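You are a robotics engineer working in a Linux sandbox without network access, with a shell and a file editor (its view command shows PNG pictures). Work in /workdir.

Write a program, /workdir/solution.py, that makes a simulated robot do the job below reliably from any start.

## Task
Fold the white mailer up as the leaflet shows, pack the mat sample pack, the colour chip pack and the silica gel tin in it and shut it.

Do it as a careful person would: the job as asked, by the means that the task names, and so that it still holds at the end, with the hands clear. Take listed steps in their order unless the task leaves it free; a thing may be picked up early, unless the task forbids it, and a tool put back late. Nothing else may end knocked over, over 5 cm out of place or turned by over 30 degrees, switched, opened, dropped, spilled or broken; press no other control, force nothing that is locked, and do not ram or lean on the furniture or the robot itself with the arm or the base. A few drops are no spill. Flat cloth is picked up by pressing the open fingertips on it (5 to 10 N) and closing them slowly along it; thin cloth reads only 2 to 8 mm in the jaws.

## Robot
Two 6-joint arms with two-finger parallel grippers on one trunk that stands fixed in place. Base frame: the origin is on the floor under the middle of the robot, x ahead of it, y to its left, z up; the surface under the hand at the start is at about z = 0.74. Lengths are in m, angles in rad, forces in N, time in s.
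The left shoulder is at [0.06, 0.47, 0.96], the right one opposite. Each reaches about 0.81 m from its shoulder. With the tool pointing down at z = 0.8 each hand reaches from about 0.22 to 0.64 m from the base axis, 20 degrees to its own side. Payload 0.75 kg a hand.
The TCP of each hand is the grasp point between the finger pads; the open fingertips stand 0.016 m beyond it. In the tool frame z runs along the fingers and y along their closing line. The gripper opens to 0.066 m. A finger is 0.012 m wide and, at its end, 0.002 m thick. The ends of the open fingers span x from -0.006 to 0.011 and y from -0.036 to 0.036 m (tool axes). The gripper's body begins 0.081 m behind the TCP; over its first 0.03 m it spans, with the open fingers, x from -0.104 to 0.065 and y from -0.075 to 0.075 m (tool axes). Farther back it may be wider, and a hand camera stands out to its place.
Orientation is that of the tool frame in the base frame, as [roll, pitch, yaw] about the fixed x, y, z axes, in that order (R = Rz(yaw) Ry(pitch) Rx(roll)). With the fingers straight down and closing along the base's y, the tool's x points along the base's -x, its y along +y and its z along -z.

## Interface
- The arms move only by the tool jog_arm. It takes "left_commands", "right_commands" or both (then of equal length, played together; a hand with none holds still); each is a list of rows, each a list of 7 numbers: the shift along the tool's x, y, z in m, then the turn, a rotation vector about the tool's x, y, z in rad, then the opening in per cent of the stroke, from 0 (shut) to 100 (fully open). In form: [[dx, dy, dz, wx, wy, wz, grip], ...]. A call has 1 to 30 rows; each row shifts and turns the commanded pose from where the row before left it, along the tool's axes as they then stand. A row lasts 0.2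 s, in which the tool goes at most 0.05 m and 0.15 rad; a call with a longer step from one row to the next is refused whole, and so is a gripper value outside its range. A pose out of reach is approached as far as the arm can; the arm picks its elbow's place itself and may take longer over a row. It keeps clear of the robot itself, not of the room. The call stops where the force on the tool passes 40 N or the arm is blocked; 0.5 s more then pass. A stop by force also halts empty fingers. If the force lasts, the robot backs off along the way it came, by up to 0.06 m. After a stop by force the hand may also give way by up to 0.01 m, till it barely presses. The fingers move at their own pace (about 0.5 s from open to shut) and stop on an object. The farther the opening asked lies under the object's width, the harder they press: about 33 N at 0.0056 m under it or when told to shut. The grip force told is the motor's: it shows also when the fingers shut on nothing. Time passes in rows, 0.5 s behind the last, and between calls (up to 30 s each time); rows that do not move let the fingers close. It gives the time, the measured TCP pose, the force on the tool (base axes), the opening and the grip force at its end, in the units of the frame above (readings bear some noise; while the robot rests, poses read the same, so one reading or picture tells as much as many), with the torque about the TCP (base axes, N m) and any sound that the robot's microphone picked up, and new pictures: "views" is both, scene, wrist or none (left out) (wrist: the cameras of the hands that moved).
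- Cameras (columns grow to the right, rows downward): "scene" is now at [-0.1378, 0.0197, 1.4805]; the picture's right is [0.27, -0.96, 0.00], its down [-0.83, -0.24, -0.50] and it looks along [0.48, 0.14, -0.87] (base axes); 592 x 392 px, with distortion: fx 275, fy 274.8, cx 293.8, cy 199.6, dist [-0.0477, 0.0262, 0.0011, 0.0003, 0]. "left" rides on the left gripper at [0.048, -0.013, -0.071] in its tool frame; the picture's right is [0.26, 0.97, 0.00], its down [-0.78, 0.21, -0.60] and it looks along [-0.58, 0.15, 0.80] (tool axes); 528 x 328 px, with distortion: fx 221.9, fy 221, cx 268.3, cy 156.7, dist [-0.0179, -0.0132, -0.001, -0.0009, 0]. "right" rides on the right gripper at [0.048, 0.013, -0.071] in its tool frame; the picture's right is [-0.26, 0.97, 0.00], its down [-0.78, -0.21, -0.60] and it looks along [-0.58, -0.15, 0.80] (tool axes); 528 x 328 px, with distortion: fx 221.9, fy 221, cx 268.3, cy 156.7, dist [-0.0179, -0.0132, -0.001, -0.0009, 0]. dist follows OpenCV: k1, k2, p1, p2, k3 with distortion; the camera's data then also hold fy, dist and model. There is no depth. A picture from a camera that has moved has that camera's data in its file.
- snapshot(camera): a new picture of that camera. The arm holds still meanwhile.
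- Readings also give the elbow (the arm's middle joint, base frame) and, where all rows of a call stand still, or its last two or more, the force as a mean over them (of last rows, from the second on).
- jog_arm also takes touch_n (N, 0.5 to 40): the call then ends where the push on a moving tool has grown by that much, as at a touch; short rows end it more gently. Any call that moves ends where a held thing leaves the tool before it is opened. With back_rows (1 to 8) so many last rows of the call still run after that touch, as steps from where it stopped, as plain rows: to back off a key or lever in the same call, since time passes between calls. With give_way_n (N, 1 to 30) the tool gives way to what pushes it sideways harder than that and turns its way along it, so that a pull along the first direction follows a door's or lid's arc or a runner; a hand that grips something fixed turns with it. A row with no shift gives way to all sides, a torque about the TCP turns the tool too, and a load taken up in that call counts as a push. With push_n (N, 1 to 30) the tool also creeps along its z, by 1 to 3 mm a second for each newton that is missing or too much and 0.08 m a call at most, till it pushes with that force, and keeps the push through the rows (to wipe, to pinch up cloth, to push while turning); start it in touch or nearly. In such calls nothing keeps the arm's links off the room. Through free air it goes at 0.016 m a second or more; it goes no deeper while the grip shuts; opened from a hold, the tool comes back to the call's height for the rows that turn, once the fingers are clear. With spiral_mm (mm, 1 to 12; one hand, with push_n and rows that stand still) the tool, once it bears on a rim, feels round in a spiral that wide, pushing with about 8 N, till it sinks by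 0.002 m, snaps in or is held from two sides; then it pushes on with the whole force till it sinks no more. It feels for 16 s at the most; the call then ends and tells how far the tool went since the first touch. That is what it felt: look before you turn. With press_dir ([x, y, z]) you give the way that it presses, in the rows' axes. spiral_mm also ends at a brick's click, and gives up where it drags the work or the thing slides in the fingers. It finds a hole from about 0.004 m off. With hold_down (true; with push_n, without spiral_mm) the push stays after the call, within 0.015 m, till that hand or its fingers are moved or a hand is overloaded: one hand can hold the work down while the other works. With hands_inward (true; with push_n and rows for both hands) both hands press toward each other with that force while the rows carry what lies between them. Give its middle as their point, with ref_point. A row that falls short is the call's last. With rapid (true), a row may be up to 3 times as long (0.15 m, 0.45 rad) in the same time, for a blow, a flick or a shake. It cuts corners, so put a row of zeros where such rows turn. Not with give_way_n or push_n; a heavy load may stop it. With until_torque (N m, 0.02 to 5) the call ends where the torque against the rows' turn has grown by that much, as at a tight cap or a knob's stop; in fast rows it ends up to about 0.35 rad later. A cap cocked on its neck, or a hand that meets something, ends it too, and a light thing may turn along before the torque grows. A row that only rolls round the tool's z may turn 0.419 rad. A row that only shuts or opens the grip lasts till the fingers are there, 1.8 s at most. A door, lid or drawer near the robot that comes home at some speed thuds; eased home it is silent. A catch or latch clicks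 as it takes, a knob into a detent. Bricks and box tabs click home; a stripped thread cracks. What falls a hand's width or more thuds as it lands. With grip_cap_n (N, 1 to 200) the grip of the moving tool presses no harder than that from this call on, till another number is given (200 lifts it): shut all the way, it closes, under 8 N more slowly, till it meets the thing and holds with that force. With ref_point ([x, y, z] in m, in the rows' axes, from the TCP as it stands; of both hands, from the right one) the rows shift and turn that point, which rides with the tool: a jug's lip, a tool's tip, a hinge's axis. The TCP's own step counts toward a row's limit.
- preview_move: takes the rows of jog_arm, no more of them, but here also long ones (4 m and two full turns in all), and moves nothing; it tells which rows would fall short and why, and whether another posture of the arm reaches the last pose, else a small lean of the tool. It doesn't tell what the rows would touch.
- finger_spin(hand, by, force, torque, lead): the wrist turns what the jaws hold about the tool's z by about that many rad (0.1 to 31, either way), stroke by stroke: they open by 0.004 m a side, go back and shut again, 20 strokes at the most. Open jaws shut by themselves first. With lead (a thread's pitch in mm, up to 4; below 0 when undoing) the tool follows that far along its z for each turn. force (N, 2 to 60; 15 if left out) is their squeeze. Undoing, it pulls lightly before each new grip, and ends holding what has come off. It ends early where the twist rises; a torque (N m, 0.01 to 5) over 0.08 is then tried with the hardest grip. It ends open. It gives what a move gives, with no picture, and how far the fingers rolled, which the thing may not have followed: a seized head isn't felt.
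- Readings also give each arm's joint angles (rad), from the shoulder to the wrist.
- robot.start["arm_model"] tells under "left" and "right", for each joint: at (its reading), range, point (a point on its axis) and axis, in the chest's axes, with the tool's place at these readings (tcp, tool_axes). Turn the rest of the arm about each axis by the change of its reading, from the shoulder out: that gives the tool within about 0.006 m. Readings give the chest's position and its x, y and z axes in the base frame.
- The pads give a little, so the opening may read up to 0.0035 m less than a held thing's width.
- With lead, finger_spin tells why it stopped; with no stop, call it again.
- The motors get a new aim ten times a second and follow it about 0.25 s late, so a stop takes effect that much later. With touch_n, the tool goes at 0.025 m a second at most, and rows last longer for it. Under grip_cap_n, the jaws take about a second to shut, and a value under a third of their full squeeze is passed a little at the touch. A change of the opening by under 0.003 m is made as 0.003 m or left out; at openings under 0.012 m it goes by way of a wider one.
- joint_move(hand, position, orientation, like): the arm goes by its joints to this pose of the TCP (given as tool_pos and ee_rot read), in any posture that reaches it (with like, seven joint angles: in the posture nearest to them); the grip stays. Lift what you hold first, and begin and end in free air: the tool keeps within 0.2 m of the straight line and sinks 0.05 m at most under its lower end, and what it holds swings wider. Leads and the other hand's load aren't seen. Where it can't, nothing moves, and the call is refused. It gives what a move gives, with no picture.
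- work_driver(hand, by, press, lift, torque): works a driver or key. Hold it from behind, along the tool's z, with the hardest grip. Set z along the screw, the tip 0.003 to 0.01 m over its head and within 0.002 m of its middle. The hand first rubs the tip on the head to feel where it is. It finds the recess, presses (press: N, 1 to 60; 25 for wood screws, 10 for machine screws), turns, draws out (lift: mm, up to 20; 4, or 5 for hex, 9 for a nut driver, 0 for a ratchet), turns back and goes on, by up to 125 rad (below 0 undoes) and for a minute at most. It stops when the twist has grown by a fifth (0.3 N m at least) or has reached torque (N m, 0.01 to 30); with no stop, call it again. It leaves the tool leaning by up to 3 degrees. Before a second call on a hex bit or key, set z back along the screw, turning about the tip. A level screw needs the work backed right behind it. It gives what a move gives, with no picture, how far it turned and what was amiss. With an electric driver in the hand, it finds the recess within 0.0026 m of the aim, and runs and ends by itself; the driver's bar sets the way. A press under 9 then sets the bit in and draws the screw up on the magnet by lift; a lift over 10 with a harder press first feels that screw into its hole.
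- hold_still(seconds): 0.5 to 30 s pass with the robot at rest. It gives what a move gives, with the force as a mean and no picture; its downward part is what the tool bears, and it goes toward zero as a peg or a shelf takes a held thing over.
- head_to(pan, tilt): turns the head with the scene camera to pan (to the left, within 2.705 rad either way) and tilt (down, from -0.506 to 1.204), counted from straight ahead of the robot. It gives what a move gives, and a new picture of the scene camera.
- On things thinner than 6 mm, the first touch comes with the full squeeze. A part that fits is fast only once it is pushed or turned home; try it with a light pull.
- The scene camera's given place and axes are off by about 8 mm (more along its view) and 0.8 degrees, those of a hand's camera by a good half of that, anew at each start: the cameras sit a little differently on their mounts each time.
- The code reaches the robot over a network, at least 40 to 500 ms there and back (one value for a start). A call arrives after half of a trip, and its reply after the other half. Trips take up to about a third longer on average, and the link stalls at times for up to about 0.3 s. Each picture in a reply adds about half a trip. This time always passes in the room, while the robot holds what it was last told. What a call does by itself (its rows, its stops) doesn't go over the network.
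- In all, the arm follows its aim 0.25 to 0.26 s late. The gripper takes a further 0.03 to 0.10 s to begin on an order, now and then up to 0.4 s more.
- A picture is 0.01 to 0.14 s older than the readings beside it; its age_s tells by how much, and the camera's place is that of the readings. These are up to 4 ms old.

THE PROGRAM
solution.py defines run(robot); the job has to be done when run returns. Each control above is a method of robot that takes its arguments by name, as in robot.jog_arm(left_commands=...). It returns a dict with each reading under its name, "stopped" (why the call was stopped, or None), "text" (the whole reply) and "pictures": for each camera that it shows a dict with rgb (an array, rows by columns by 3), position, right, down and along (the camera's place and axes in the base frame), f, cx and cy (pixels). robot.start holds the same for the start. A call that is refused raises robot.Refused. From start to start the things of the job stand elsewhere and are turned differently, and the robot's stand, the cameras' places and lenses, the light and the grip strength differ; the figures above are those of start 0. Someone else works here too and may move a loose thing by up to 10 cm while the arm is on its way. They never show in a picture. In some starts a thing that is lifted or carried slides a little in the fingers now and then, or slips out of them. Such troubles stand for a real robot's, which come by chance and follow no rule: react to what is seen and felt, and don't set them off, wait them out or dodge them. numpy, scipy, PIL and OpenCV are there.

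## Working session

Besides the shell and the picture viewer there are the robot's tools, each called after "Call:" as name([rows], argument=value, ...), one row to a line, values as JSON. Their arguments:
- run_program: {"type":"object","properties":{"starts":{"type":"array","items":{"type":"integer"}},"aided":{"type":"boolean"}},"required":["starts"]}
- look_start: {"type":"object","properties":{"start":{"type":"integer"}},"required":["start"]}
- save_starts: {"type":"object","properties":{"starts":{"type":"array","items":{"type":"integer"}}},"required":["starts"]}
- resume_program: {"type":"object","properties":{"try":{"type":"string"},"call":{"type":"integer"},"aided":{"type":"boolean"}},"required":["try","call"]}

Start 0 reads:
clock: 0.0
left_tool_pos: [0.4004, 0.2433, 0.9855]
left_ee_rot: [3.134, -0.014, 3.14]
left_contact_force: [0.0, -1.2, -0.2]
left_torque: [-0.03, 0.03, 0.0]
left_opening: 0.066
left_grasp_force: 0.1
left_joint angles: [0.586, 0.199, 0.0, 1.564, 0.003, 1.395, 0.583]
left_elbow: [0.158, 0.4049, 1.2421]
right_tool_pos: [0.275, -0.0872, 1.0539]
right_ee_rot: [-3.126, -0.005, -3.138]
right_contact_force: [-0.4, -0.3, 0.2]
right_torque: [-0.01, 0.0, 0.01]
right_opening: 0.066
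right_grasp_force: 0.0
right_joint angles: [1.059, 0.291, 0.0, 1.201, -0.002, 1.667, 1.056]
right_elbow: [0.1301, -0.3449, 1.2299]
chest position: [-0.0002, 0.0001, 0.96]
chest axes: [[1.0, 0.0, 0.0], [0.0, 1.0, 0.0], [0.0, 0.0, 1.0]]
head pan, tilt: [0.278, 1.047]
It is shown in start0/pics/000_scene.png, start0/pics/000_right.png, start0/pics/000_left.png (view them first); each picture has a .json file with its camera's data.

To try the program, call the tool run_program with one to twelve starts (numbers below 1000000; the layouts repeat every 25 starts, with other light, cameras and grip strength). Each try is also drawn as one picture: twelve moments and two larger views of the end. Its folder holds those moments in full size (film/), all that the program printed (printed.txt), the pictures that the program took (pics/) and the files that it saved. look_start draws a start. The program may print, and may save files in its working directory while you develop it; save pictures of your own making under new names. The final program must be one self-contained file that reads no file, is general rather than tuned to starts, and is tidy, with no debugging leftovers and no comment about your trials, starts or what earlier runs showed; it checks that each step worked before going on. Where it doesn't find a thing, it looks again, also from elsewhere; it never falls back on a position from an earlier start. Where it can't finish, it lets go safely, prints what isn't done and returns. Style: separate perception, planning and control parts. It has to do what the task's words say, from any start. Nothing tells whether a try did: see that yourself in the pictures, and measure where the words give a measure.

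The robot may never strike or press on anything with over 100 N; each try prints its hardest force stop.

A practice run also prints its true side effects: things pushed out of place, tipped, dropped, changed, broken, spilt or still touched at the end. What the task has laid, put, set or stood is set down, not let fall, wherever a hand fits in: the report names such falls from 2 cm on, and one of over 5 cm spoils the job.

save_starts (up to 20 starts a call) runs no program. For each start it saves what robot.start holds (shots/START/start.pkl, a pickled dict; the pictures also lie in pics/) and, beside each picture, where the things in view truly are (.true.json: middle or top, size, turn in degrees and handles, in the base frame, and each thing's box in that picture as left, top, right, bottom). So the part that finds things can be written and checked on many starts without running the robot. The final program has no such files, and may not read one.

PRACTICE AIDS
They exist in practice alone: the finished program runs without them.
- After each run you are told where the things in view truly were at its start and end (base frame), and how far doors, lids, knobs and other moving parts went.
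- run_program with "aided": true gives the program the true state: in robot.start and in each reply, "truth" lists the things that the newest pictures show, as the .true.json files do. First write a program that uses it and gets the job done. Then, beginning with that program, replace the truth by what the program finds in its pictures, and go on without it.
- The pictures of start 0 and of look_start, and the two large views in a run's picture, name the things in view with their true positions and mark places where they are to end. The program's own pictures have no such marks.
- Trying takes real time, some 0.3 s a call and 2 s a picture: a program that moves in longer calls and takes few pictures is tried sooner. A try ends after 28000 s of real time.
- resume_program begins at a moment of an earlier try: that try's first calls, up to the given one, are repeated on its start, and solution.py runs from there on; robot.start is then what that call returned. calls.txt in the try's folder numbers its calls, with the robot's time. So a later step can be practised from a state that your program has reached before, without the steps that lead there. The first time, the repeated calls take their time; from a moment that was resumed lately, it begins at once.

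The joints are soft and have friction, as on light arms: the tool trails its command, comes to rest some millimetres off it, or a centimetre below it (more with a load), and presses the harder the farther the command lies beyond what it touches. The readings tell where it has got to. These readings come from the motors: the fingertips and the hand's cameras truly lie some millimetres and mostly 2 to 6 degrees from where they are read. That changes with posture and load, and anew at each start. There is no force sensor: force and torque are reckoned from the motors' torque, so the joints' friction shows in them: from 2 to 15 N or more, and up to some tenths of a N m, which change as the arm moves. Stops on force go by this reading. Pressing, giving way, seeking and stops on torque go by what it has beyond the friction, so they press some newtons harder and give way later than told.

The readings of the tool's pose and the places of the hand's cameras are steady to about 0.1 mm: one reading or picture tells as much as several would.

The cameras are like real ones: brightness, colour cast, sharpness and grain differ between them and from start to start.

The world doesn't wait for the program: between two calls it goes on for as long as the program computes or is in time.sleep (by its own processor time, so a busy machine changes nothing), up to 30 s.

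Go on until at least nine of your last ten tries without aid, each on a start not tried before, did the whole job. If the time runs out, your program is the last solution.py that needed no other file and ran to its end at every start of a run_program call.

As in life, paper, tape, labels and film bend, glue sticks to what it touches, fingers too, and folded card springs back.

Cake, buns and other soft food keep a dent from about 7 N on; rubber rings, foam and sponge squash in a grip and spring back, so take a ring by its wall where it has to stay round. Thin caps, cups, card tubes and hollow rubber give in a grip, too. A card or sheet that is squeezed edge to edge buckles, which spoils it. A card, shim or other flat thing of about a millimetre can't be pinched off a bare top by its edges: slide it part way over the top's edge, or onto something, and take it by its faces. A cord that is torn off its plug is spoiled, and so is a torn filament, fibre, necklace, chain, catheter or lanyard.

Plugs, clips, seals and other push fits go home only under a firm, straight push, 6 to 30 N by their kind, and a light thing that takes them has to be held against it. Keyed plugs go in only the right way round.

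```bash
cd /workdir; ls -laR . | head -50; cat start0/pics/*.json; nproc; free -g; python3 -c "import cv2, scipy, numpy; print(cv2.__version__, scipy.__version__, numpy.__version__)"; pip list 2>/dev/null
```

```text
.:
total 16
drwxr-xr-x  4 agent agent 4096 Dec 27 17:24 .
drwxr-xr-x 22 root  root  4096 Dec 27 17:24 ..
drwxr-xr-x  2 agent agent 4096 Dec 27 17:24 pics
drwxr-xr-x  3 agent agent 4096 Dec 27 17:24 start0

./pics:
total 8
drwxr-xr-x 2 agent agent 4096 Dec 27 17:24 .
drwxr-xr-x 4 agent agent 4096 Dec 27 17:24 ..

./start0:
total 12
drwxr-xr-x 3 agent agent 4096 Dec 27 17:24 .
drwxr-xr-x 4 agent agent 4096 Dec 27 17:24 ..
drwxr-xr-x 2 agent agent 4096 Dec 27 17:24 pics

./start0/pics:
total 860
drwxr-xr-x 2 agent agent   4096 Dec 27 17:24 .
drwxr-xr-x 3 agent agent   4096 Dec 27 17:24 ..
-rw-r--r-- 1 agent agent    278 Jan  1  1970 000_left.json
-rw-r--r-- 1 agent agent 233330 Jan  1  1970 000_left.png
-rw-r--r-- 1 agent agent    279 Jan  1  1970 000_right.json
-rw-r--r-- 1 agent agent 257043 Jan  1  1970 000_right.png
-rw-r--r-- 1 agent agent    276 Jan  1  1970 000_scene.json
-rw-r--r-- 1 agent agent 366001 Jan  1  1970 000_scene.png
{"position": [0.3535, 0.2305, 1.0567], "right": [-0.2541, 0.9671, 0.0087], "down": [0.7846, 0.2008, 0.5865], "along": [0.5656, 0.1558, -0.8099], "f": 221.9, "cx": 268.3, "cy": 156.7, "fy": 221.0, "dist": [-0.0179, -0.0132, -0.001, -0.0009, 0], "model": "radial", "age_s": 0.045}{"position": [0.2281, -0.0738, 1.1253], "right": [0.252, 0.9676, -0.0174], "down": [0.7806, -0.1925, 0.5946], "along": [0.572, -0.1635, -0.8039], "f": 221.9, "cx": 268.3, "cy": 156.7, "fy": 221.0, "dist": [-0.0179, -0.0132, -0.001, -0.0009, 0], "model": "radial", "age_s": 0.026}{"position": [-0.1378, 0.0197, 1.4805], "right": [0.2737, -0.9618, 0.0], "down":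 [-0.8326, -0.2369, -0.5007], "along": [0.4815, 0.137, -0.8656], "f": 275.0, "cx": 293.8, "cy": 199.6, "fy": 274.8, "dist": [-0.0477, 0.0262, 0.0011, 0.0003, 0], "model": "radial", "age_s": 0.041}2
               total        used        free      shared  buff/cache   available
Mem:               3           0           3           0           0           3
Swap:              0           0           0
4.12.0 1.16.1 2.3.5
```

View /workdir/start0/pics/000_scene.png

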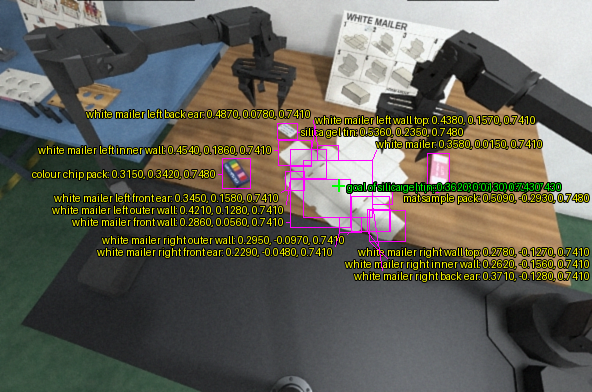

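View /workdir/start0/pics/000_left.png

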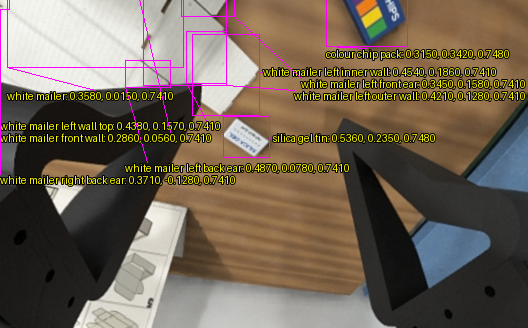

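View /workdir/start0/pics/000_right.png

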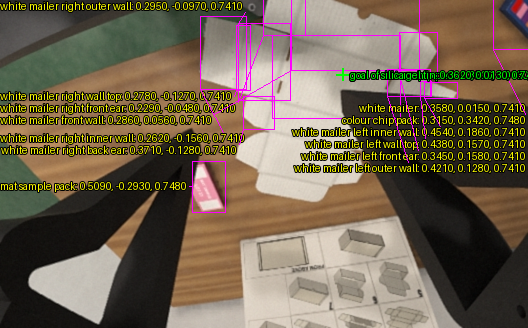

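Call:
save_starts(starts=[0,1,2,3,4,5,6,7,8,9,10,11,12,13,14,15,16,17,18,19])

```text
shots/0: start.pkl, pics/000_scene.true.json, pics/000_right.true.json, pics/000_left.true.json
shots/1: start.pkl, pics/000_scene.true.json, pics/000_right.true.json, pics/000_left.true.json
shots/2: start.pkl, pics/000_scene.true.json, pics/000_right.true.json, pics/000_left.true.json
shots/3: start.pkl, pics/000_scene.true.json, pics/000_right.true.json, pics/000_left.true.json
shots/4: start.pkl, pics/000_scene.true.json, pics/000_right.true.json, pics/000_left.true.json
shots/5: start.pkl, pics/000_scene.true.json, pics/000_right.true.json, pics/000_left.true.json
shots/6: start.pkl, pics/000_scene.true.json, pics/000_right.true.json, pics/000_left.true.json
shots/7: start.pkl, pics/000_scene.true.json, pics/000_right.true.json, pics/000_left.true.json
shots/8: start.pkl, pics/000_scene.true.json, pics/000_right.true.json, pics/000_left.true.json
shots/9: start.pkl, pics/000_scene.true.json, pics/000_right.true.json, pics/000_left.true.json
shots/10: start.pkl, pics/000_scene.true.json, pics/000_right.true.json, pics/000_left.true.json
shots/11: start.pkl, pics/000_scene.true.json, pics/000_right.true.json, pics/000_left.true.json
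shots/12: start.pkl, pics/000_scene.true.json, pics/000_right.true.json, pics/000_left.true.json
shots/13: start.pkl, pics/000_scene.true.json, pics/000_right.true.json, pics/000_left.true.json
shots/14: start.pkl, pics/000_scene.true.json, pics/000_right.true.json, pics/000_left.true.json
shots/15: start.pkl, pics/000_scene.true.json, pics/000_right.true.json, pics/000_left.true.json
shots/16: start.pkl, pics/000_scene.true.json, pics/000_right.true.json, pics/000_left.true.json
shots/17: start.pkl, pics/000_scene.true.json, pics/000_right.true.json, pics/000_left.true.json
shots/18: start.pkl, pics/000_scene.true.json, pics/000_right.true.json, pics/000_left.true.json
shots/19: start.pkl, pics/000_scene.true.json, pics/000_right.true.json, pics/000_left.true.json
```

Call:
save_starts(starts=[20,21,22,23,24])

```text
shots/20: start.pkl, pics/000_scene.true.json, pics/000_right.true.json, pics/000_left.true.json
shots/21: start.pkl, pics/000_scene.true.json, pics/000_right.true.json, pics/000_left.true.json
shots/22: start.pkl, pics/000_scene.true.json, pics/000_right.true.json, pics/000_left.true.json
shots/23: start.pkl, pics/000_scene.true.json, pics/000_right.true.json, pics/000_left.true.json
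shots/24: start.pkl, pics/000_scene.true.json, pics/000_right.true.json, pics/000_left.true.json
```

```bash
cd /workdir; ls shots/0 shots/0/pics; python3 -c "
import pickle, json
d=pickle.load(open('shots/0/start.pkl','rb'))
for k,v in d.items():
    if k=='pictures':
        for c,p in v.items(): print(c,{a:(b if a!='rgb' else b.shape) for a,b in p.items()})
    else: print(k,':',v)
print(open('shots/0/pics/000_scene.true.json').read())
"
```

```text
shots/0:
pics
start.pkl

shots/0/pics:
000_left.json
000_left.png
000_left.true.json
000_right.json
000_right.png
000_right.true.json
000_scene.json
000_scene.png
000_scene.true.json
stopped : None
text : clock: 0.0
left_tool_pos: [0.4004, 0.2433, 0.9855]
left_ee_rot: [3.134, -0.014, 3.14]
left_contact_force: [0.0, -1.2, -0.2]
left_torque: [-0.03, 0.03, 0.0]
left_opening: 0.066
left_grasp_force: 0.1
left_joint angles: [0.586, 0.199, 0.0, 1.564, 0.003, 1.395, 0.583]
left_elbow: [0.158, 0.4049, 1.2421]
right_tool_pos: [0.275, -0.0872, 1.0539]
right_ee_rot: [-3.126, -0.005, -3.138]
right_contact_force: [-0.4, -0.3, 0.2]
right_torque: [-0.01, 0.0, 0.01]
right_opening: 0.066
right_grasp_force: 0.0
right_joint angles: [1.059, 0.291, 0.0, 1.201, -0.002, 1.667, 1.056]
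right_elbow: [0.1301, -0.3449, 1.2299]
chest position: [-0.0002, 0.0001, 0.96]
chest axes: [[1.0, 0.0, 0.0], [0.0, 1.0, 0.0], [0.0, 0.0, 1.0]]
head pan, tilt: [0.278, 1.047]
clock : 0.0
left_tool_pos : [0.4004, 0.2433, 0.9855]
left_ee_rot : [3.134, -0.014, 3.14]
left_contact_force : [0.0, -1.2, -0.2]
left_torque : [-0.03, 0.03, 0.0]
left_opening : 0.066
left_grasp_force : 0.1
left_joint angles : [0.586, 0.199, 0.0, 1.564, 0.003, 1.395, 0.583]
left_elbow : [0.158, 0.4049, 1.2421]
right_tool_pos : [0.275, -0.0872, 1.0539]
right_ee_rot : [-3.126, -0.005, -3.138]
right_contact_force : [-0.4, -0.3, 0.2]
right_torque : [-0.01, 0.0, 0.01]
right_opening : 0.066
right_grasp_force : 0.0
right_joint angles : [1.059, 0.291, 0.0, 1.201, -0.002, 1.667, 1.056]
right_elbow : [0.1301, -0.3449, 1.2299]
chest position : [-0.0002, 0.0001, 0.96]
chest axes : [[1.0, 0.0, 0.0], [0.0, 1.0, 0.0], [0.0, 0.0, 1.0]]
head pan, tilt : [0.278, 1.047]
scene {'position': array([-0.1378,  0.0197,  1.4805]), 'right': array([ 0.2737, -0.9618,  0.    ]), 'down': array([-0.8326, -0.2369, -0.5007]), 'along': array([ 0.4815,  0.137 , -0.8656]), 'f': 275.0, 'cx': 293.8, 'cy': 199.6, 'fy': 274.8, 'dist': array([-0.0477,  0.0262,  0.0011,  0.0003,  0.    ]), 'model': 'radial', 'age_s': 0.041, 'rgb': (392, 592, 3)}
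right {'position': array([ 0.2281, -0.0738,  1.1253]), 'right': array([ 0.252 ,  0.9676, -0.0174]), 'down': array([ 0.7806, -0.1925,  0.5946]), 'along': array([ 0.572 , -0.1635, -0.8039]), 'f': 221.9, 'cx': 268.3, 'cy': 156.7, 'fy': 221.0, 'dist': array([-0.0179, -0.0132, -0.001 , -0.0009,  0.    ]), 'model': 'radial', 'age_s': 0.026, 'rgb': (328, 528, 3)}
left {'position': array([0.3535, 0.2305, 1.0567]), 'right': array([-0.2541,  0.9671,  0.0087]), 'down': array([0.7846, 0.2008, 0.5865]), 'along': array([ 0.5656,  0.1558, -0.8099]), 'f': 221.9, 'cx': 268.3, 'cy': 156.7, 'fy': 221.0, 'dist': array([-0.0179, -0.0132, -0.001 , -0.0009,  0.    ]), 'model': 'radial', 'age_s': 0.045, 'rgb': (328, 528, 3)}
arm_model : {'left': {'at': [0.58643, 0.19827, 0.0, 1.56382, 0.00279, 1.39522, 0.58294], 'range': [[-3.05433, 3.05433], [-1.81514, 1.22173], [0.0, 0.0], [0.03491, 3.10669], [-3.05433, 3.05433], [-1.8326, 2.19911], [-3.05433, 3.05433]], 'point': [[0.06, 0.47, -0.048], [0.06, 0.47, 0.0], [0.06, 0.47, 0.0], [0.1578, 0.405, 0.2824], [0.3214, 0.2963, 0.2444], [0.4032, 0.242, 0.2253], [0.4016, 0.2427, 0.1206]], 'axis': [[0.0, 0.0, -1.0], [0.5534, 0.8329, 0.0], [0.0, 0.0, 0.0], [0.5534, 0.8329, 0.0], [-0.8177, 0.5433, 0.1902], [0.553, 0.8332, -0.0027], [0.0146, -0.0064, 0.9999]], 'slides': [False, False, False, False, False, False, False], 'tcp': [0.4003, 0.2433, 0.0256], 'tool_axes': [[-0.9999, 0.0023, 0.0138], [0.0024, 1.0, 0.0064], [-0.0138, 0.0064, -0.9999]]}, 'right': {'at': [1.05994, 0.29199, 0.0, 1.20026, -0.0014, 1.66609, 1.05558], 'range': [[-3.05433, 3.05433], [-1.81514, 1.22173], [0.0, 0.0], [0.03491, 3.10669], [-3.05433, 3.05433], [-1.8326, 2.19911], [-3.05433, 3.05433]], 'point': [[0.06, -0.47, -0.0481], [0.06, -0.47, 0.0], [0.06, -0.47, 0.0], [0.1301, -0.3449, 0.2702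], [0.2276, -0.171, 0.2859], [0.2763, -0.084, 0.2937], [0.2756, -0.0856, 0.189]], 'axis': [[0.0, 0.0, 1.0], [-0.8723, 0.4889, 0.0], [0.0, 0.0, 0.0], [-0.8723, 0.4889, 0.0], [0.4874, 0.8696, 0.0786], [-0.8723, 0.489, -0.0015], [-0.0069, -0.0152, -0.9999]], 'slides': [False, False, False, False, False, False, False], 'tcp': [0.275, -0.0871, 0.094], 'tool_axes': [[-1.0, -0.0033, 0.0061], [-0.0034, 0.9999, -0.0152], [-0.0061, -0.0152, -0.9999]]}}
{"time_s": 0.0, "things": [{"name": "white mailer", "centre": [0.358, 0.015, 0.741], "size": [0.196, 0.105, 0.003], "yaw": -119.0, "tilt": 0, "foot_top_z": [0.74, 0.743], "box": [303, 160, 372, 217]}, {"name": "mat sample pack", "centre": [0.509, -0.293, 0.748], "size": [0.13, 0.055, 0.016], "yaw": -3.0, "tilt": 0, "foot_top_z": [0.74, 0.756], "box": [427, 153, 449, 190]}, {"name": "white mailer inside", "top": [0.362, 0.013, 0.743], "size": [0.152, 0.078], "yaw": -119.0}, {"name": "colour chip pack", "centre": [0.315, 0.342, 0.748], "size": [0.1, 0.05, 0.016], "yaw": 50.0, "tilt": 0, "foot_top_z": [0.74, 0.756], "box": [222, 158, 250, 188]}, {"name": "silica gel tin", "centre": [0.536, 0.235, 0.748], "size": [0.065, 0.04, 0.016], "yaw": -117.0, "tilt": 0, "foot_top_z": [0.74, 0.756], "box": [277, 123, 297, 139]}, {"name": "white mailer left inner wall", "centre": [0.454, 0.186, 0.741], "handles": [[0.465, 0.205, 0.741]], "moves": "turns", "axis": [0.87, -0.49, 0.0], "pivot": [0.44, 0.16, 0.741], "now": 0.0, "shut_open": [90.0, 0.0], "box": [278, 140, 311, 165]}, {"name": "white mailer left wall top", "centre": [0.438, 0.157, 0.741], "moves": "turns", "axis": [0.87, -0.49, 0.0], "pivot": [0.436, 0.154, 0.741], "now": 0.0, "shut_open": [90.0, 0.0], "box": [290, 149, 311, 166]}, {"name": "white mailer left front ear", "centre": [0.345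, 0.158, 0.741], "handles": [[0.357, 0.171, 0.741]], "moves": "turns", "axis": [0.87, -0.49, 0.0], "pivot": [0.332, 0.139, 0.741], "now": -0.0, "shut_open": [90.0, 0.0], "box": [285, 171, 304, 190]}, {"name": "white mailer left outer wall", "centre": [0.421, 0.128, 0.741], "moves": "turns", "axis": [0.87, -0.49, 0.0], "pivot": [0.406, 0.101, 0.741], "now": -0.0, "shut_open": [90.0, 0.0], "box": [290, 149, 326, 178]}, {"name": "white mailer left back ear", "centre": [0.487, 0.078, 0.741], "handles": [[0.492, 0.095, 0.741]], "moves": "turns", "axis": [0.87, -0.49, 0.0], "pivot": [0.478, 0.057, 0.741], "now": 0.0, "shut_open": [90.0, 0.0], "box": [317, 145, 338, 160]}, {"name": "white mailer right outer wall", "centre": [0.295, -0.097, 0.741], "moves": "turns", "axis": [-0.87, 0.49, 0.0], "pivot": [0.31, -0.071, 0.741], "now": -0.0, "shut_open": [90.0, 0.0], "box": [351, 196, 389, 231]}, {"name": "white mailer right wall top", "centre": [0.278, -0.127, 0.741], "moves": "turns", "axis": [-0.87, 0.49, 0.0], "pivot": [0.28, -0.124, 0.741], "now": 0.0, "shut_open": [90.0, 0.0], "box": [367, 209, 390, 231]}, {"name": "white mailer right front ear", "centre": [0.229, -0.048, 0.741], "handles": [[0.224, -0.065, 0.741]], "moves": "turns", "axis": [-0.87, 0.49, 0.0], "pivot": [0.238, -0.026, 0.741], "now": -0.0, "shut_open": [90.0, 0.0], "box": [339, 217, 361, 232]}, {"name": "white mailer right inner wall", "centre": [0.262, -0.156, 0.741], "handles": [[0.251, -0.175, 0.741]], "moves": "turns", "axis": [-0.87, 0.49, 0.0], "pivot": [0.277, -0.13, 0.741], "now": 0.0, "shut_open": [90.0, 0.0], "box": [369, 210, 405, 241]}, {"name": "white mailer front wall", "centre": [0.286, 0.056, 0.741], "moves": "turns", "axis": [0.49, 0.87, 0.0], "pivot": [0.312, 0.041, 0.741], "now": 0.0, "shut_open":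 [90.0, 0.0], "box": [290, 179, 350, 227]}, {"name": "white mailer right back ear", "centre": [0.371, -0.128, 0.741], "handles": [[0.359, -0.141, 0.741]], "moves": "turns", "axis": [-0.87, 0.49, 0.0], "pivot": [0.384, -0.109, 0.741], "now": 0.0, "shut_open": [90.0, 0.0], "box": [372, 184, 392, 204]}]}
```

```bash
cd /workdir; mkdir -p v; python3 -c "
from PIL import Image
im=Image.open('shots/0/pics/000_scene.png'); im.resize((1776,1176),Image.LANCZOS).save('v/a.png')
im=Image.open('shots/0/pics/000_right.png'); im.resize((1584,984),Image.LANCZOS).save('v/b.png')
ims=[Image.open(f'shots/{i}/pics/000_scene.png') for i in range(25)]
for k in range(3):
    W=Image.new('RGB',(592*3,392*3))
    for j in range(9):
        i=k*9+j
        if i<25: W.paste(ims[i],((j%3)*592,(j//3)*392))
    W.save(f'v/m{k}.png')
"
```

```text
(no output)
```

View /workdir/v/a.png

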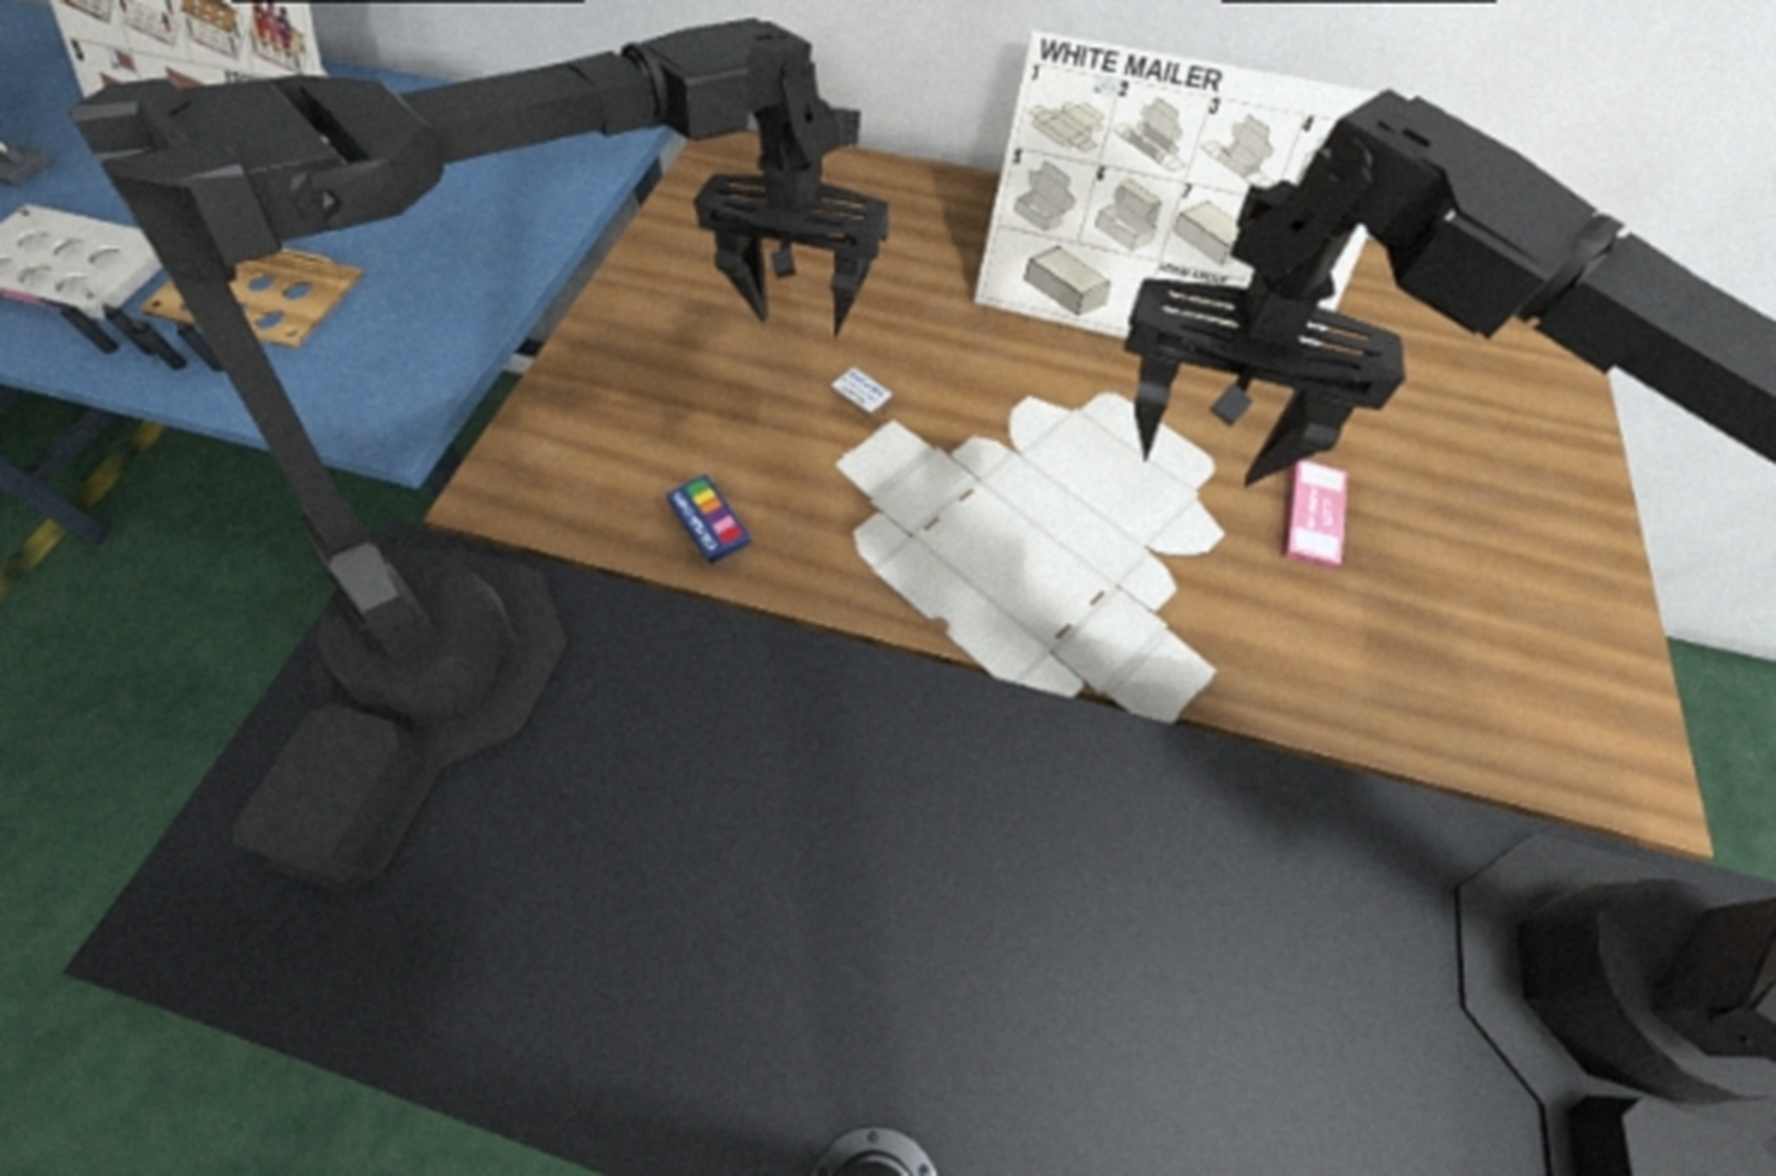

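View /workdir/v/b.png

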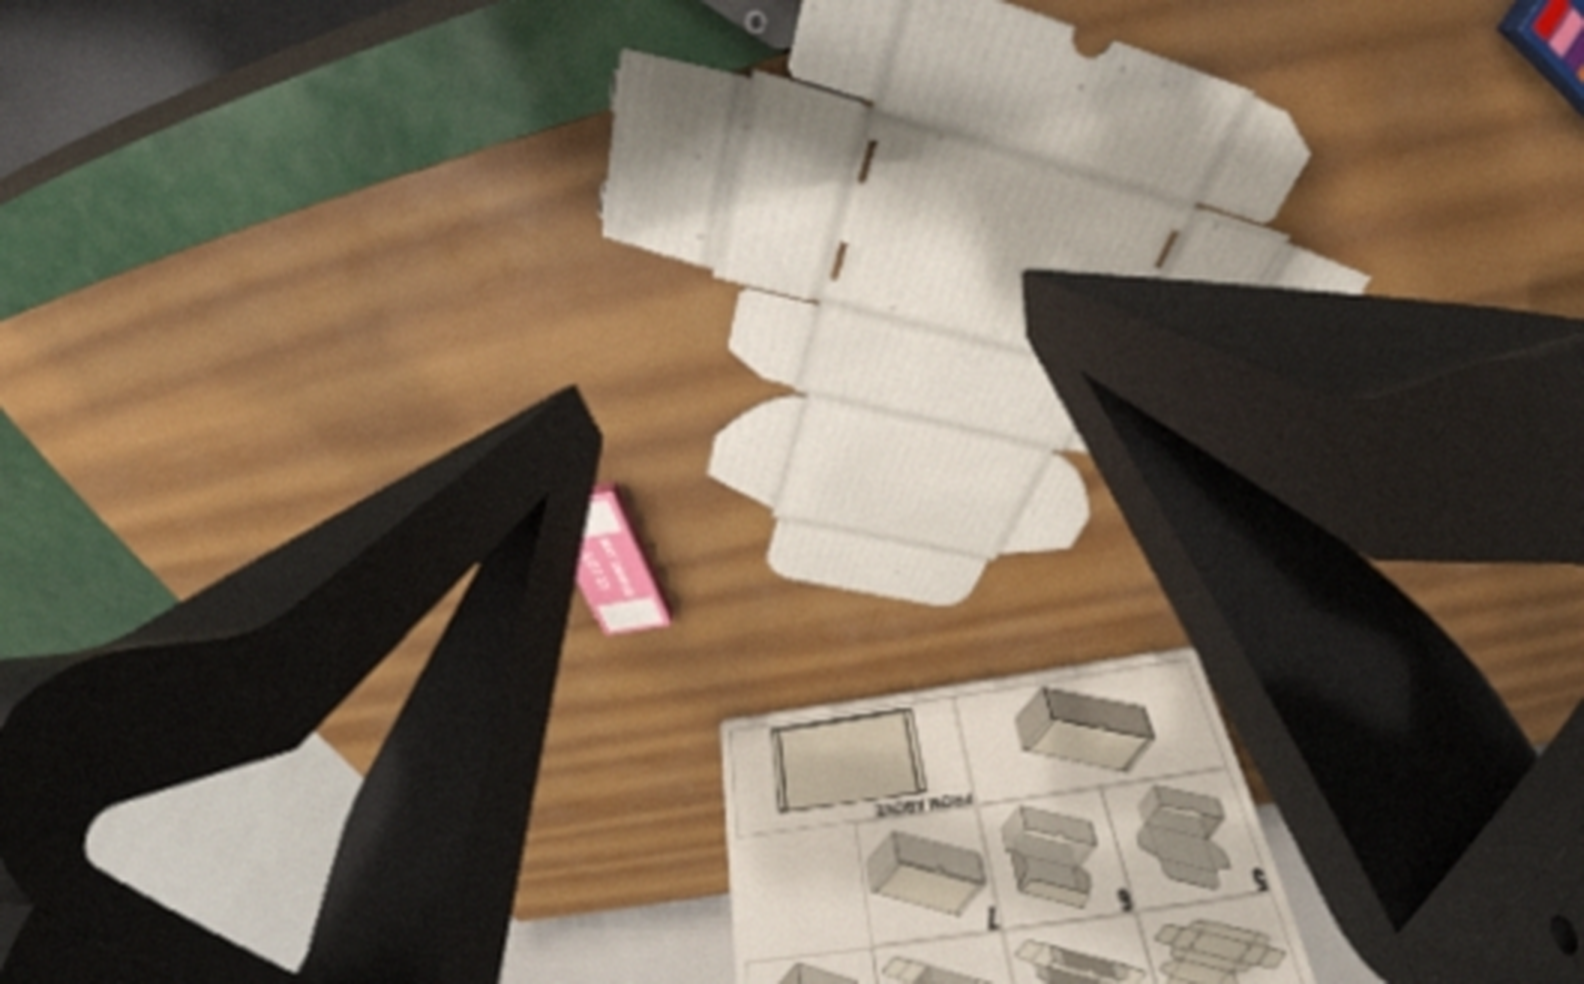

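View /workdir/v/m0.png

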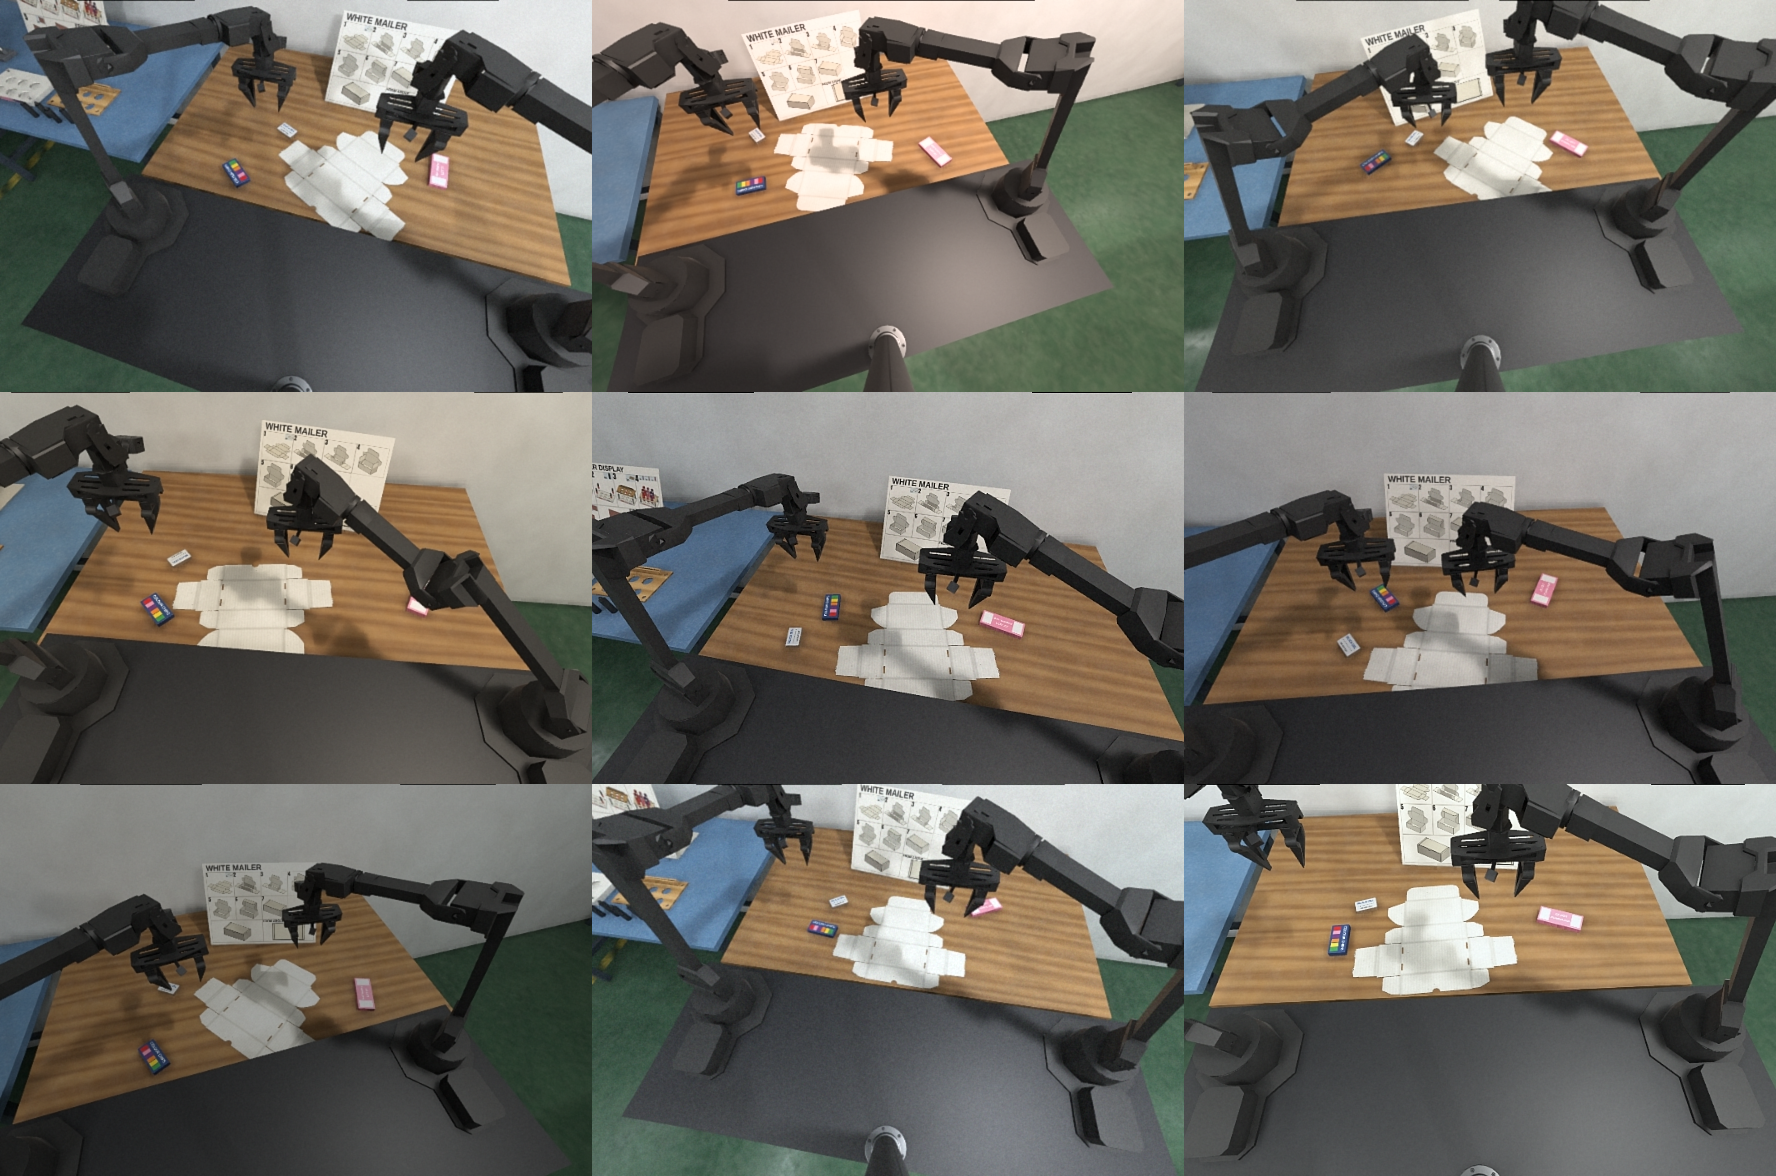

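View /workdir/v/m1.png

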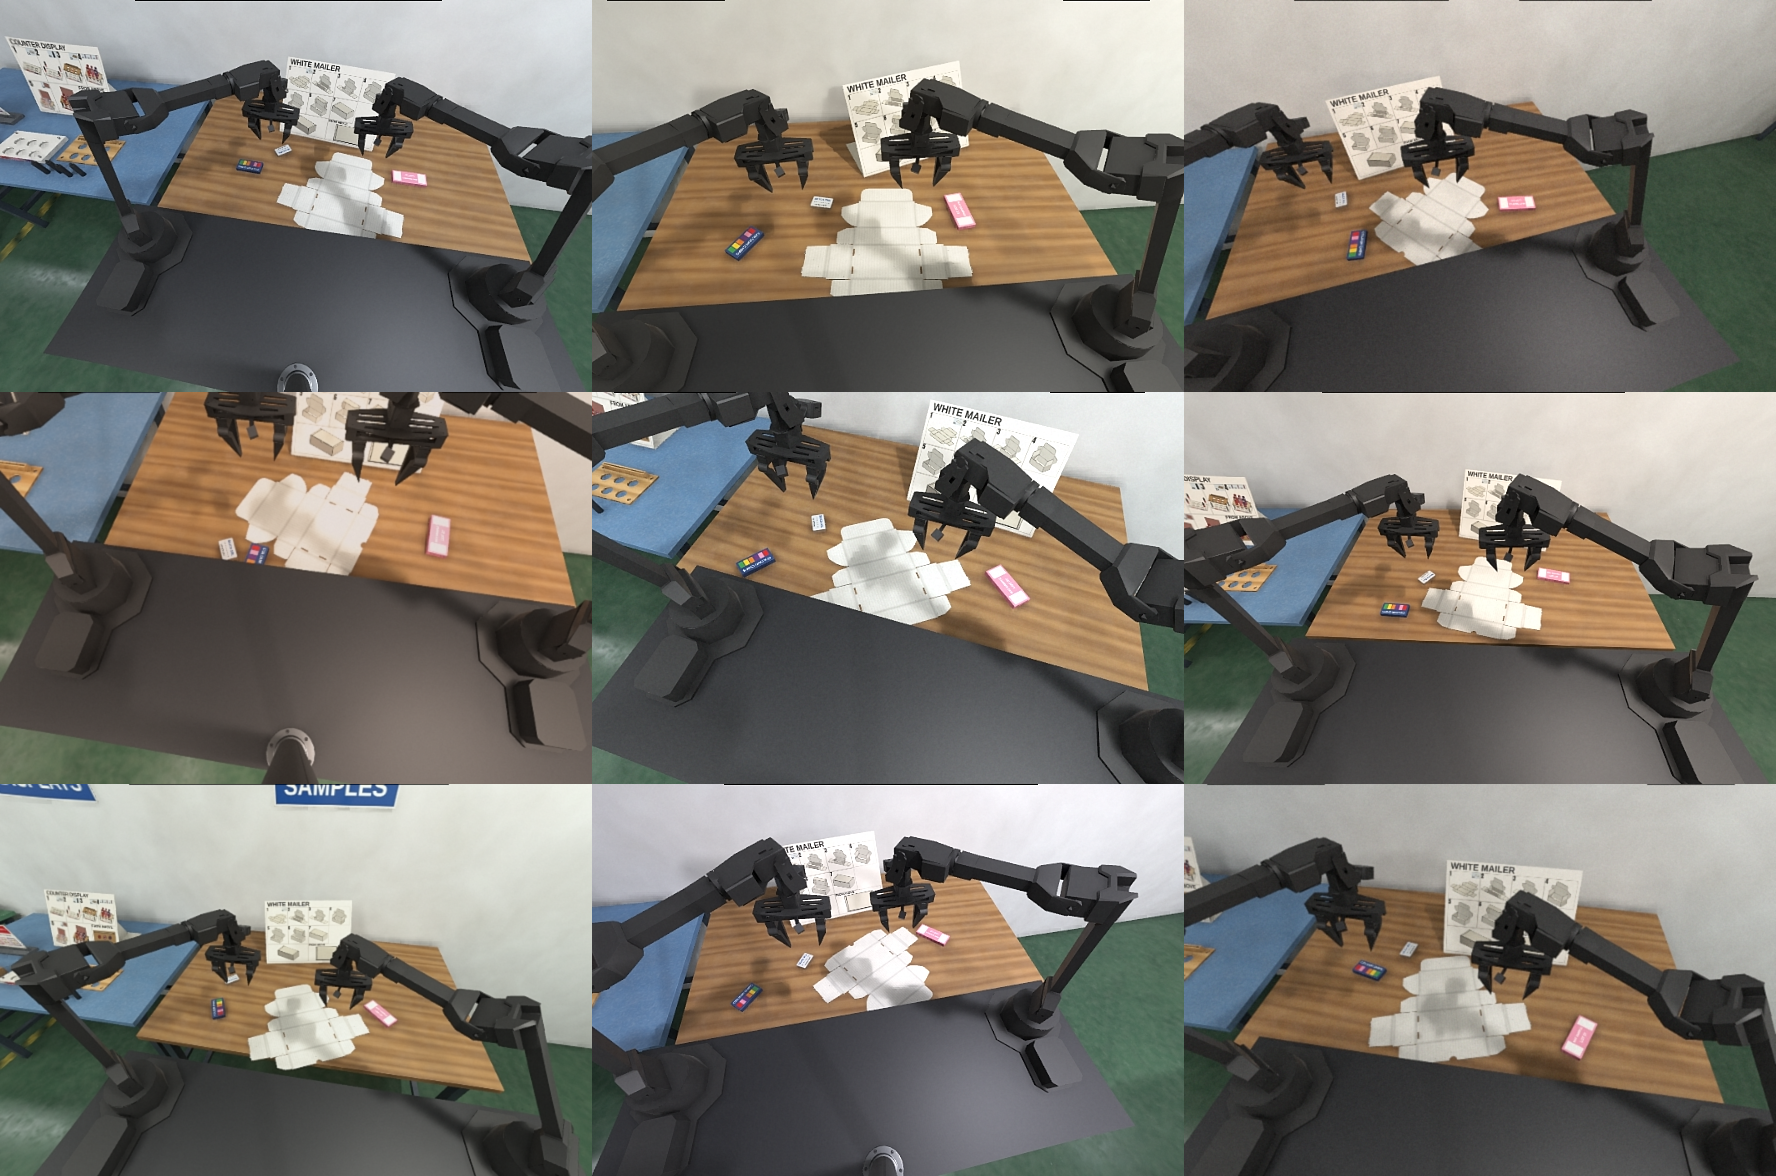

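View /workdir/v/m2.png

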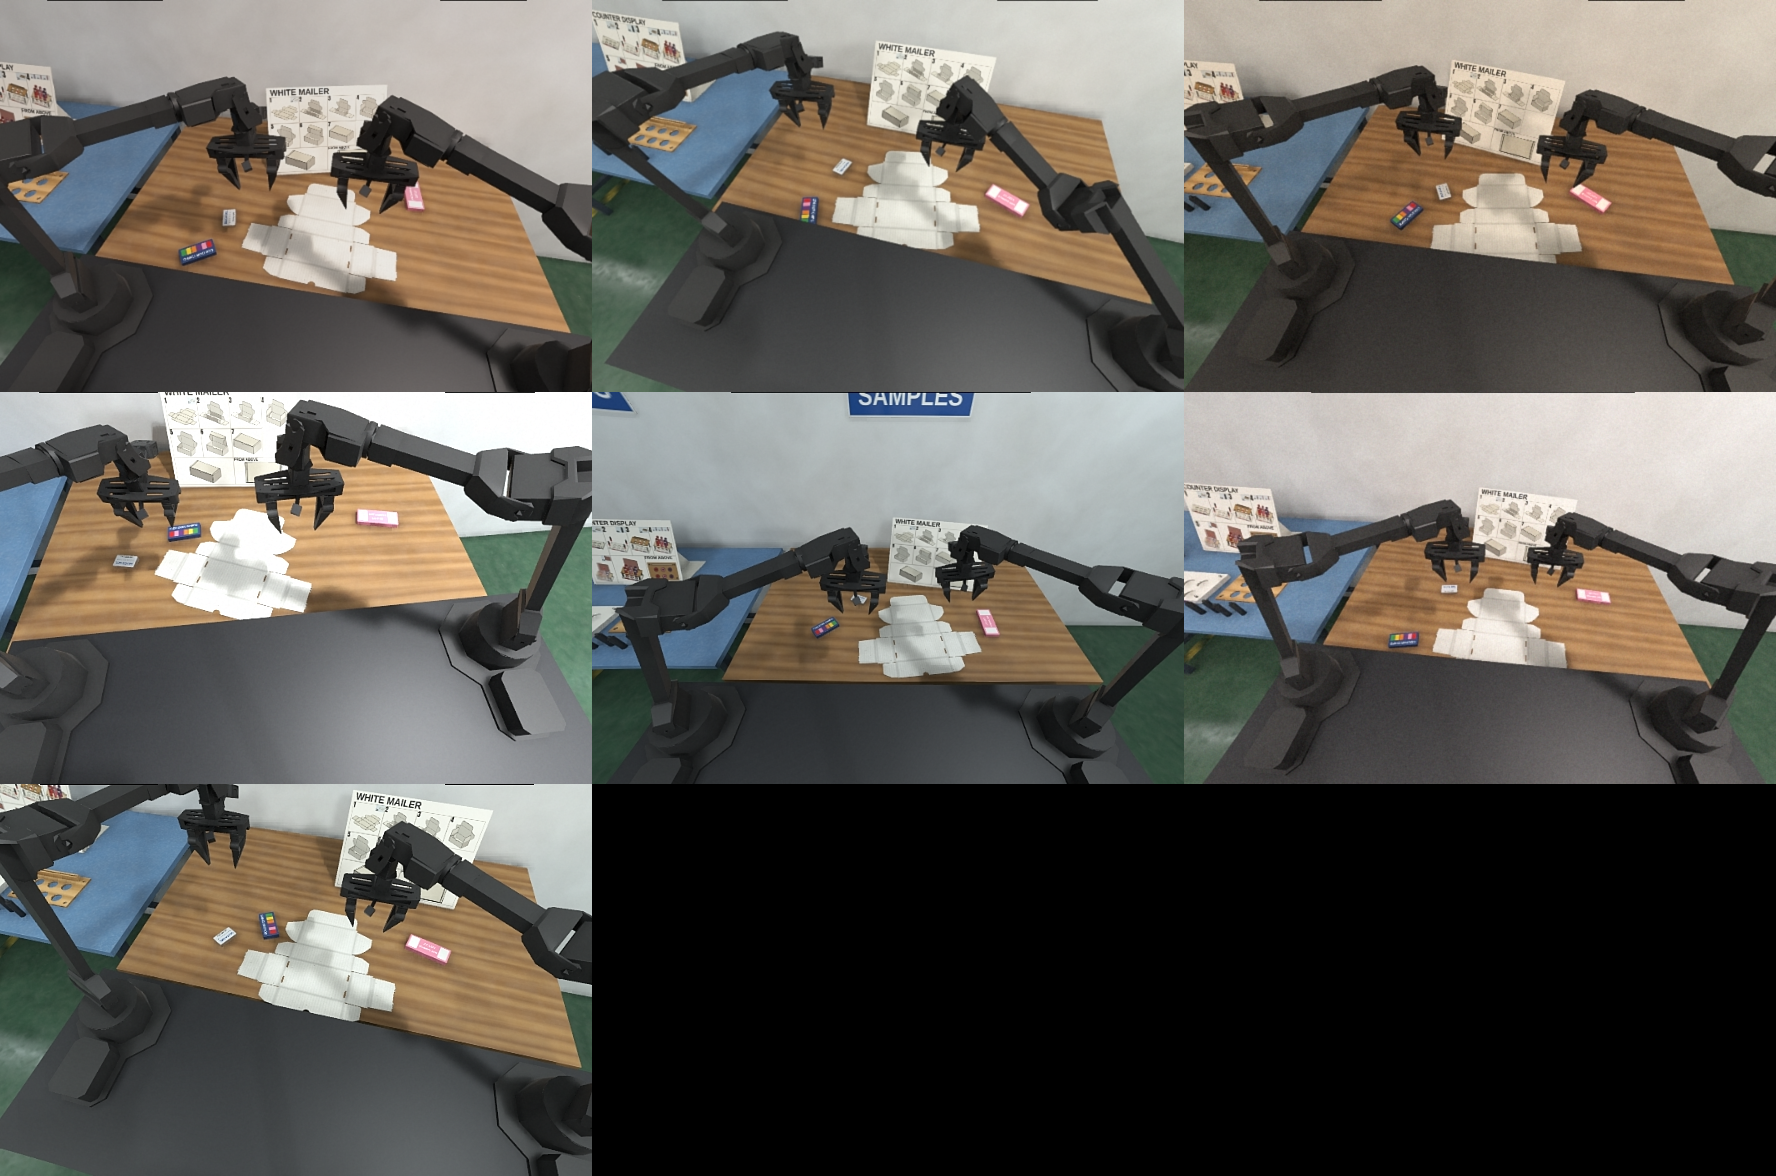

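```bash
cd /workdir; python3 -c "
import json,pickle,numpy as np
for i in range(25):
    T={}
    for c in ['scene','left','right']:
        for t in json.load(open(f'shots/{i}/pics/000_{c}.true.json'))['things']: T[t['name']]=t
    m=T['white mailer']
    fw=T.get('white mailer front wall')
    d=np.array(fw['centre'])-np.array(m['centre'])
    print(i,m['centre'],m['size'],m['yaw'],'front dir',round(np.degrees(np.arctan2(d[1],d[0]))), T['white mailer inside']['size'] if 'white mailer inside' in T else None)
    for n in T:
        if 'mailer' not in n: print('      ',n,T[n].get('centre'),T[n].get('size'),T[n].get('yaw'))
    print('      ',[n[13:] for n in T if 'mailer' in n and not any(k in n for k in ['left','right','front wall','inside'])])
"
```

```text
0 [0.358, 0.015, 0.741] [0.196, 0.105, 0.003] -119.0 front dir 150 [0.152, 0.078]
       mat sample pack [0.509, -0.293, 0.748] [0.13, 0.055, 0.016] -3.0
       colour chip pack [0.315, 0.342, 0.748] [0.1, 0.05, 0.016] 50.0
       silica gel tin [0.536, 0.235, 0.748] [0.065, 0.04, 0.016] -117.0
       ['']Traceback (most recent call last):
  File "<string>", line 9, in <module>
    d=np.array(fw['centre'])-np.array(m['centre'])
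               ~~^^^^^^^^^^
TypeError: 'NoneType' object is not subscriptable
```

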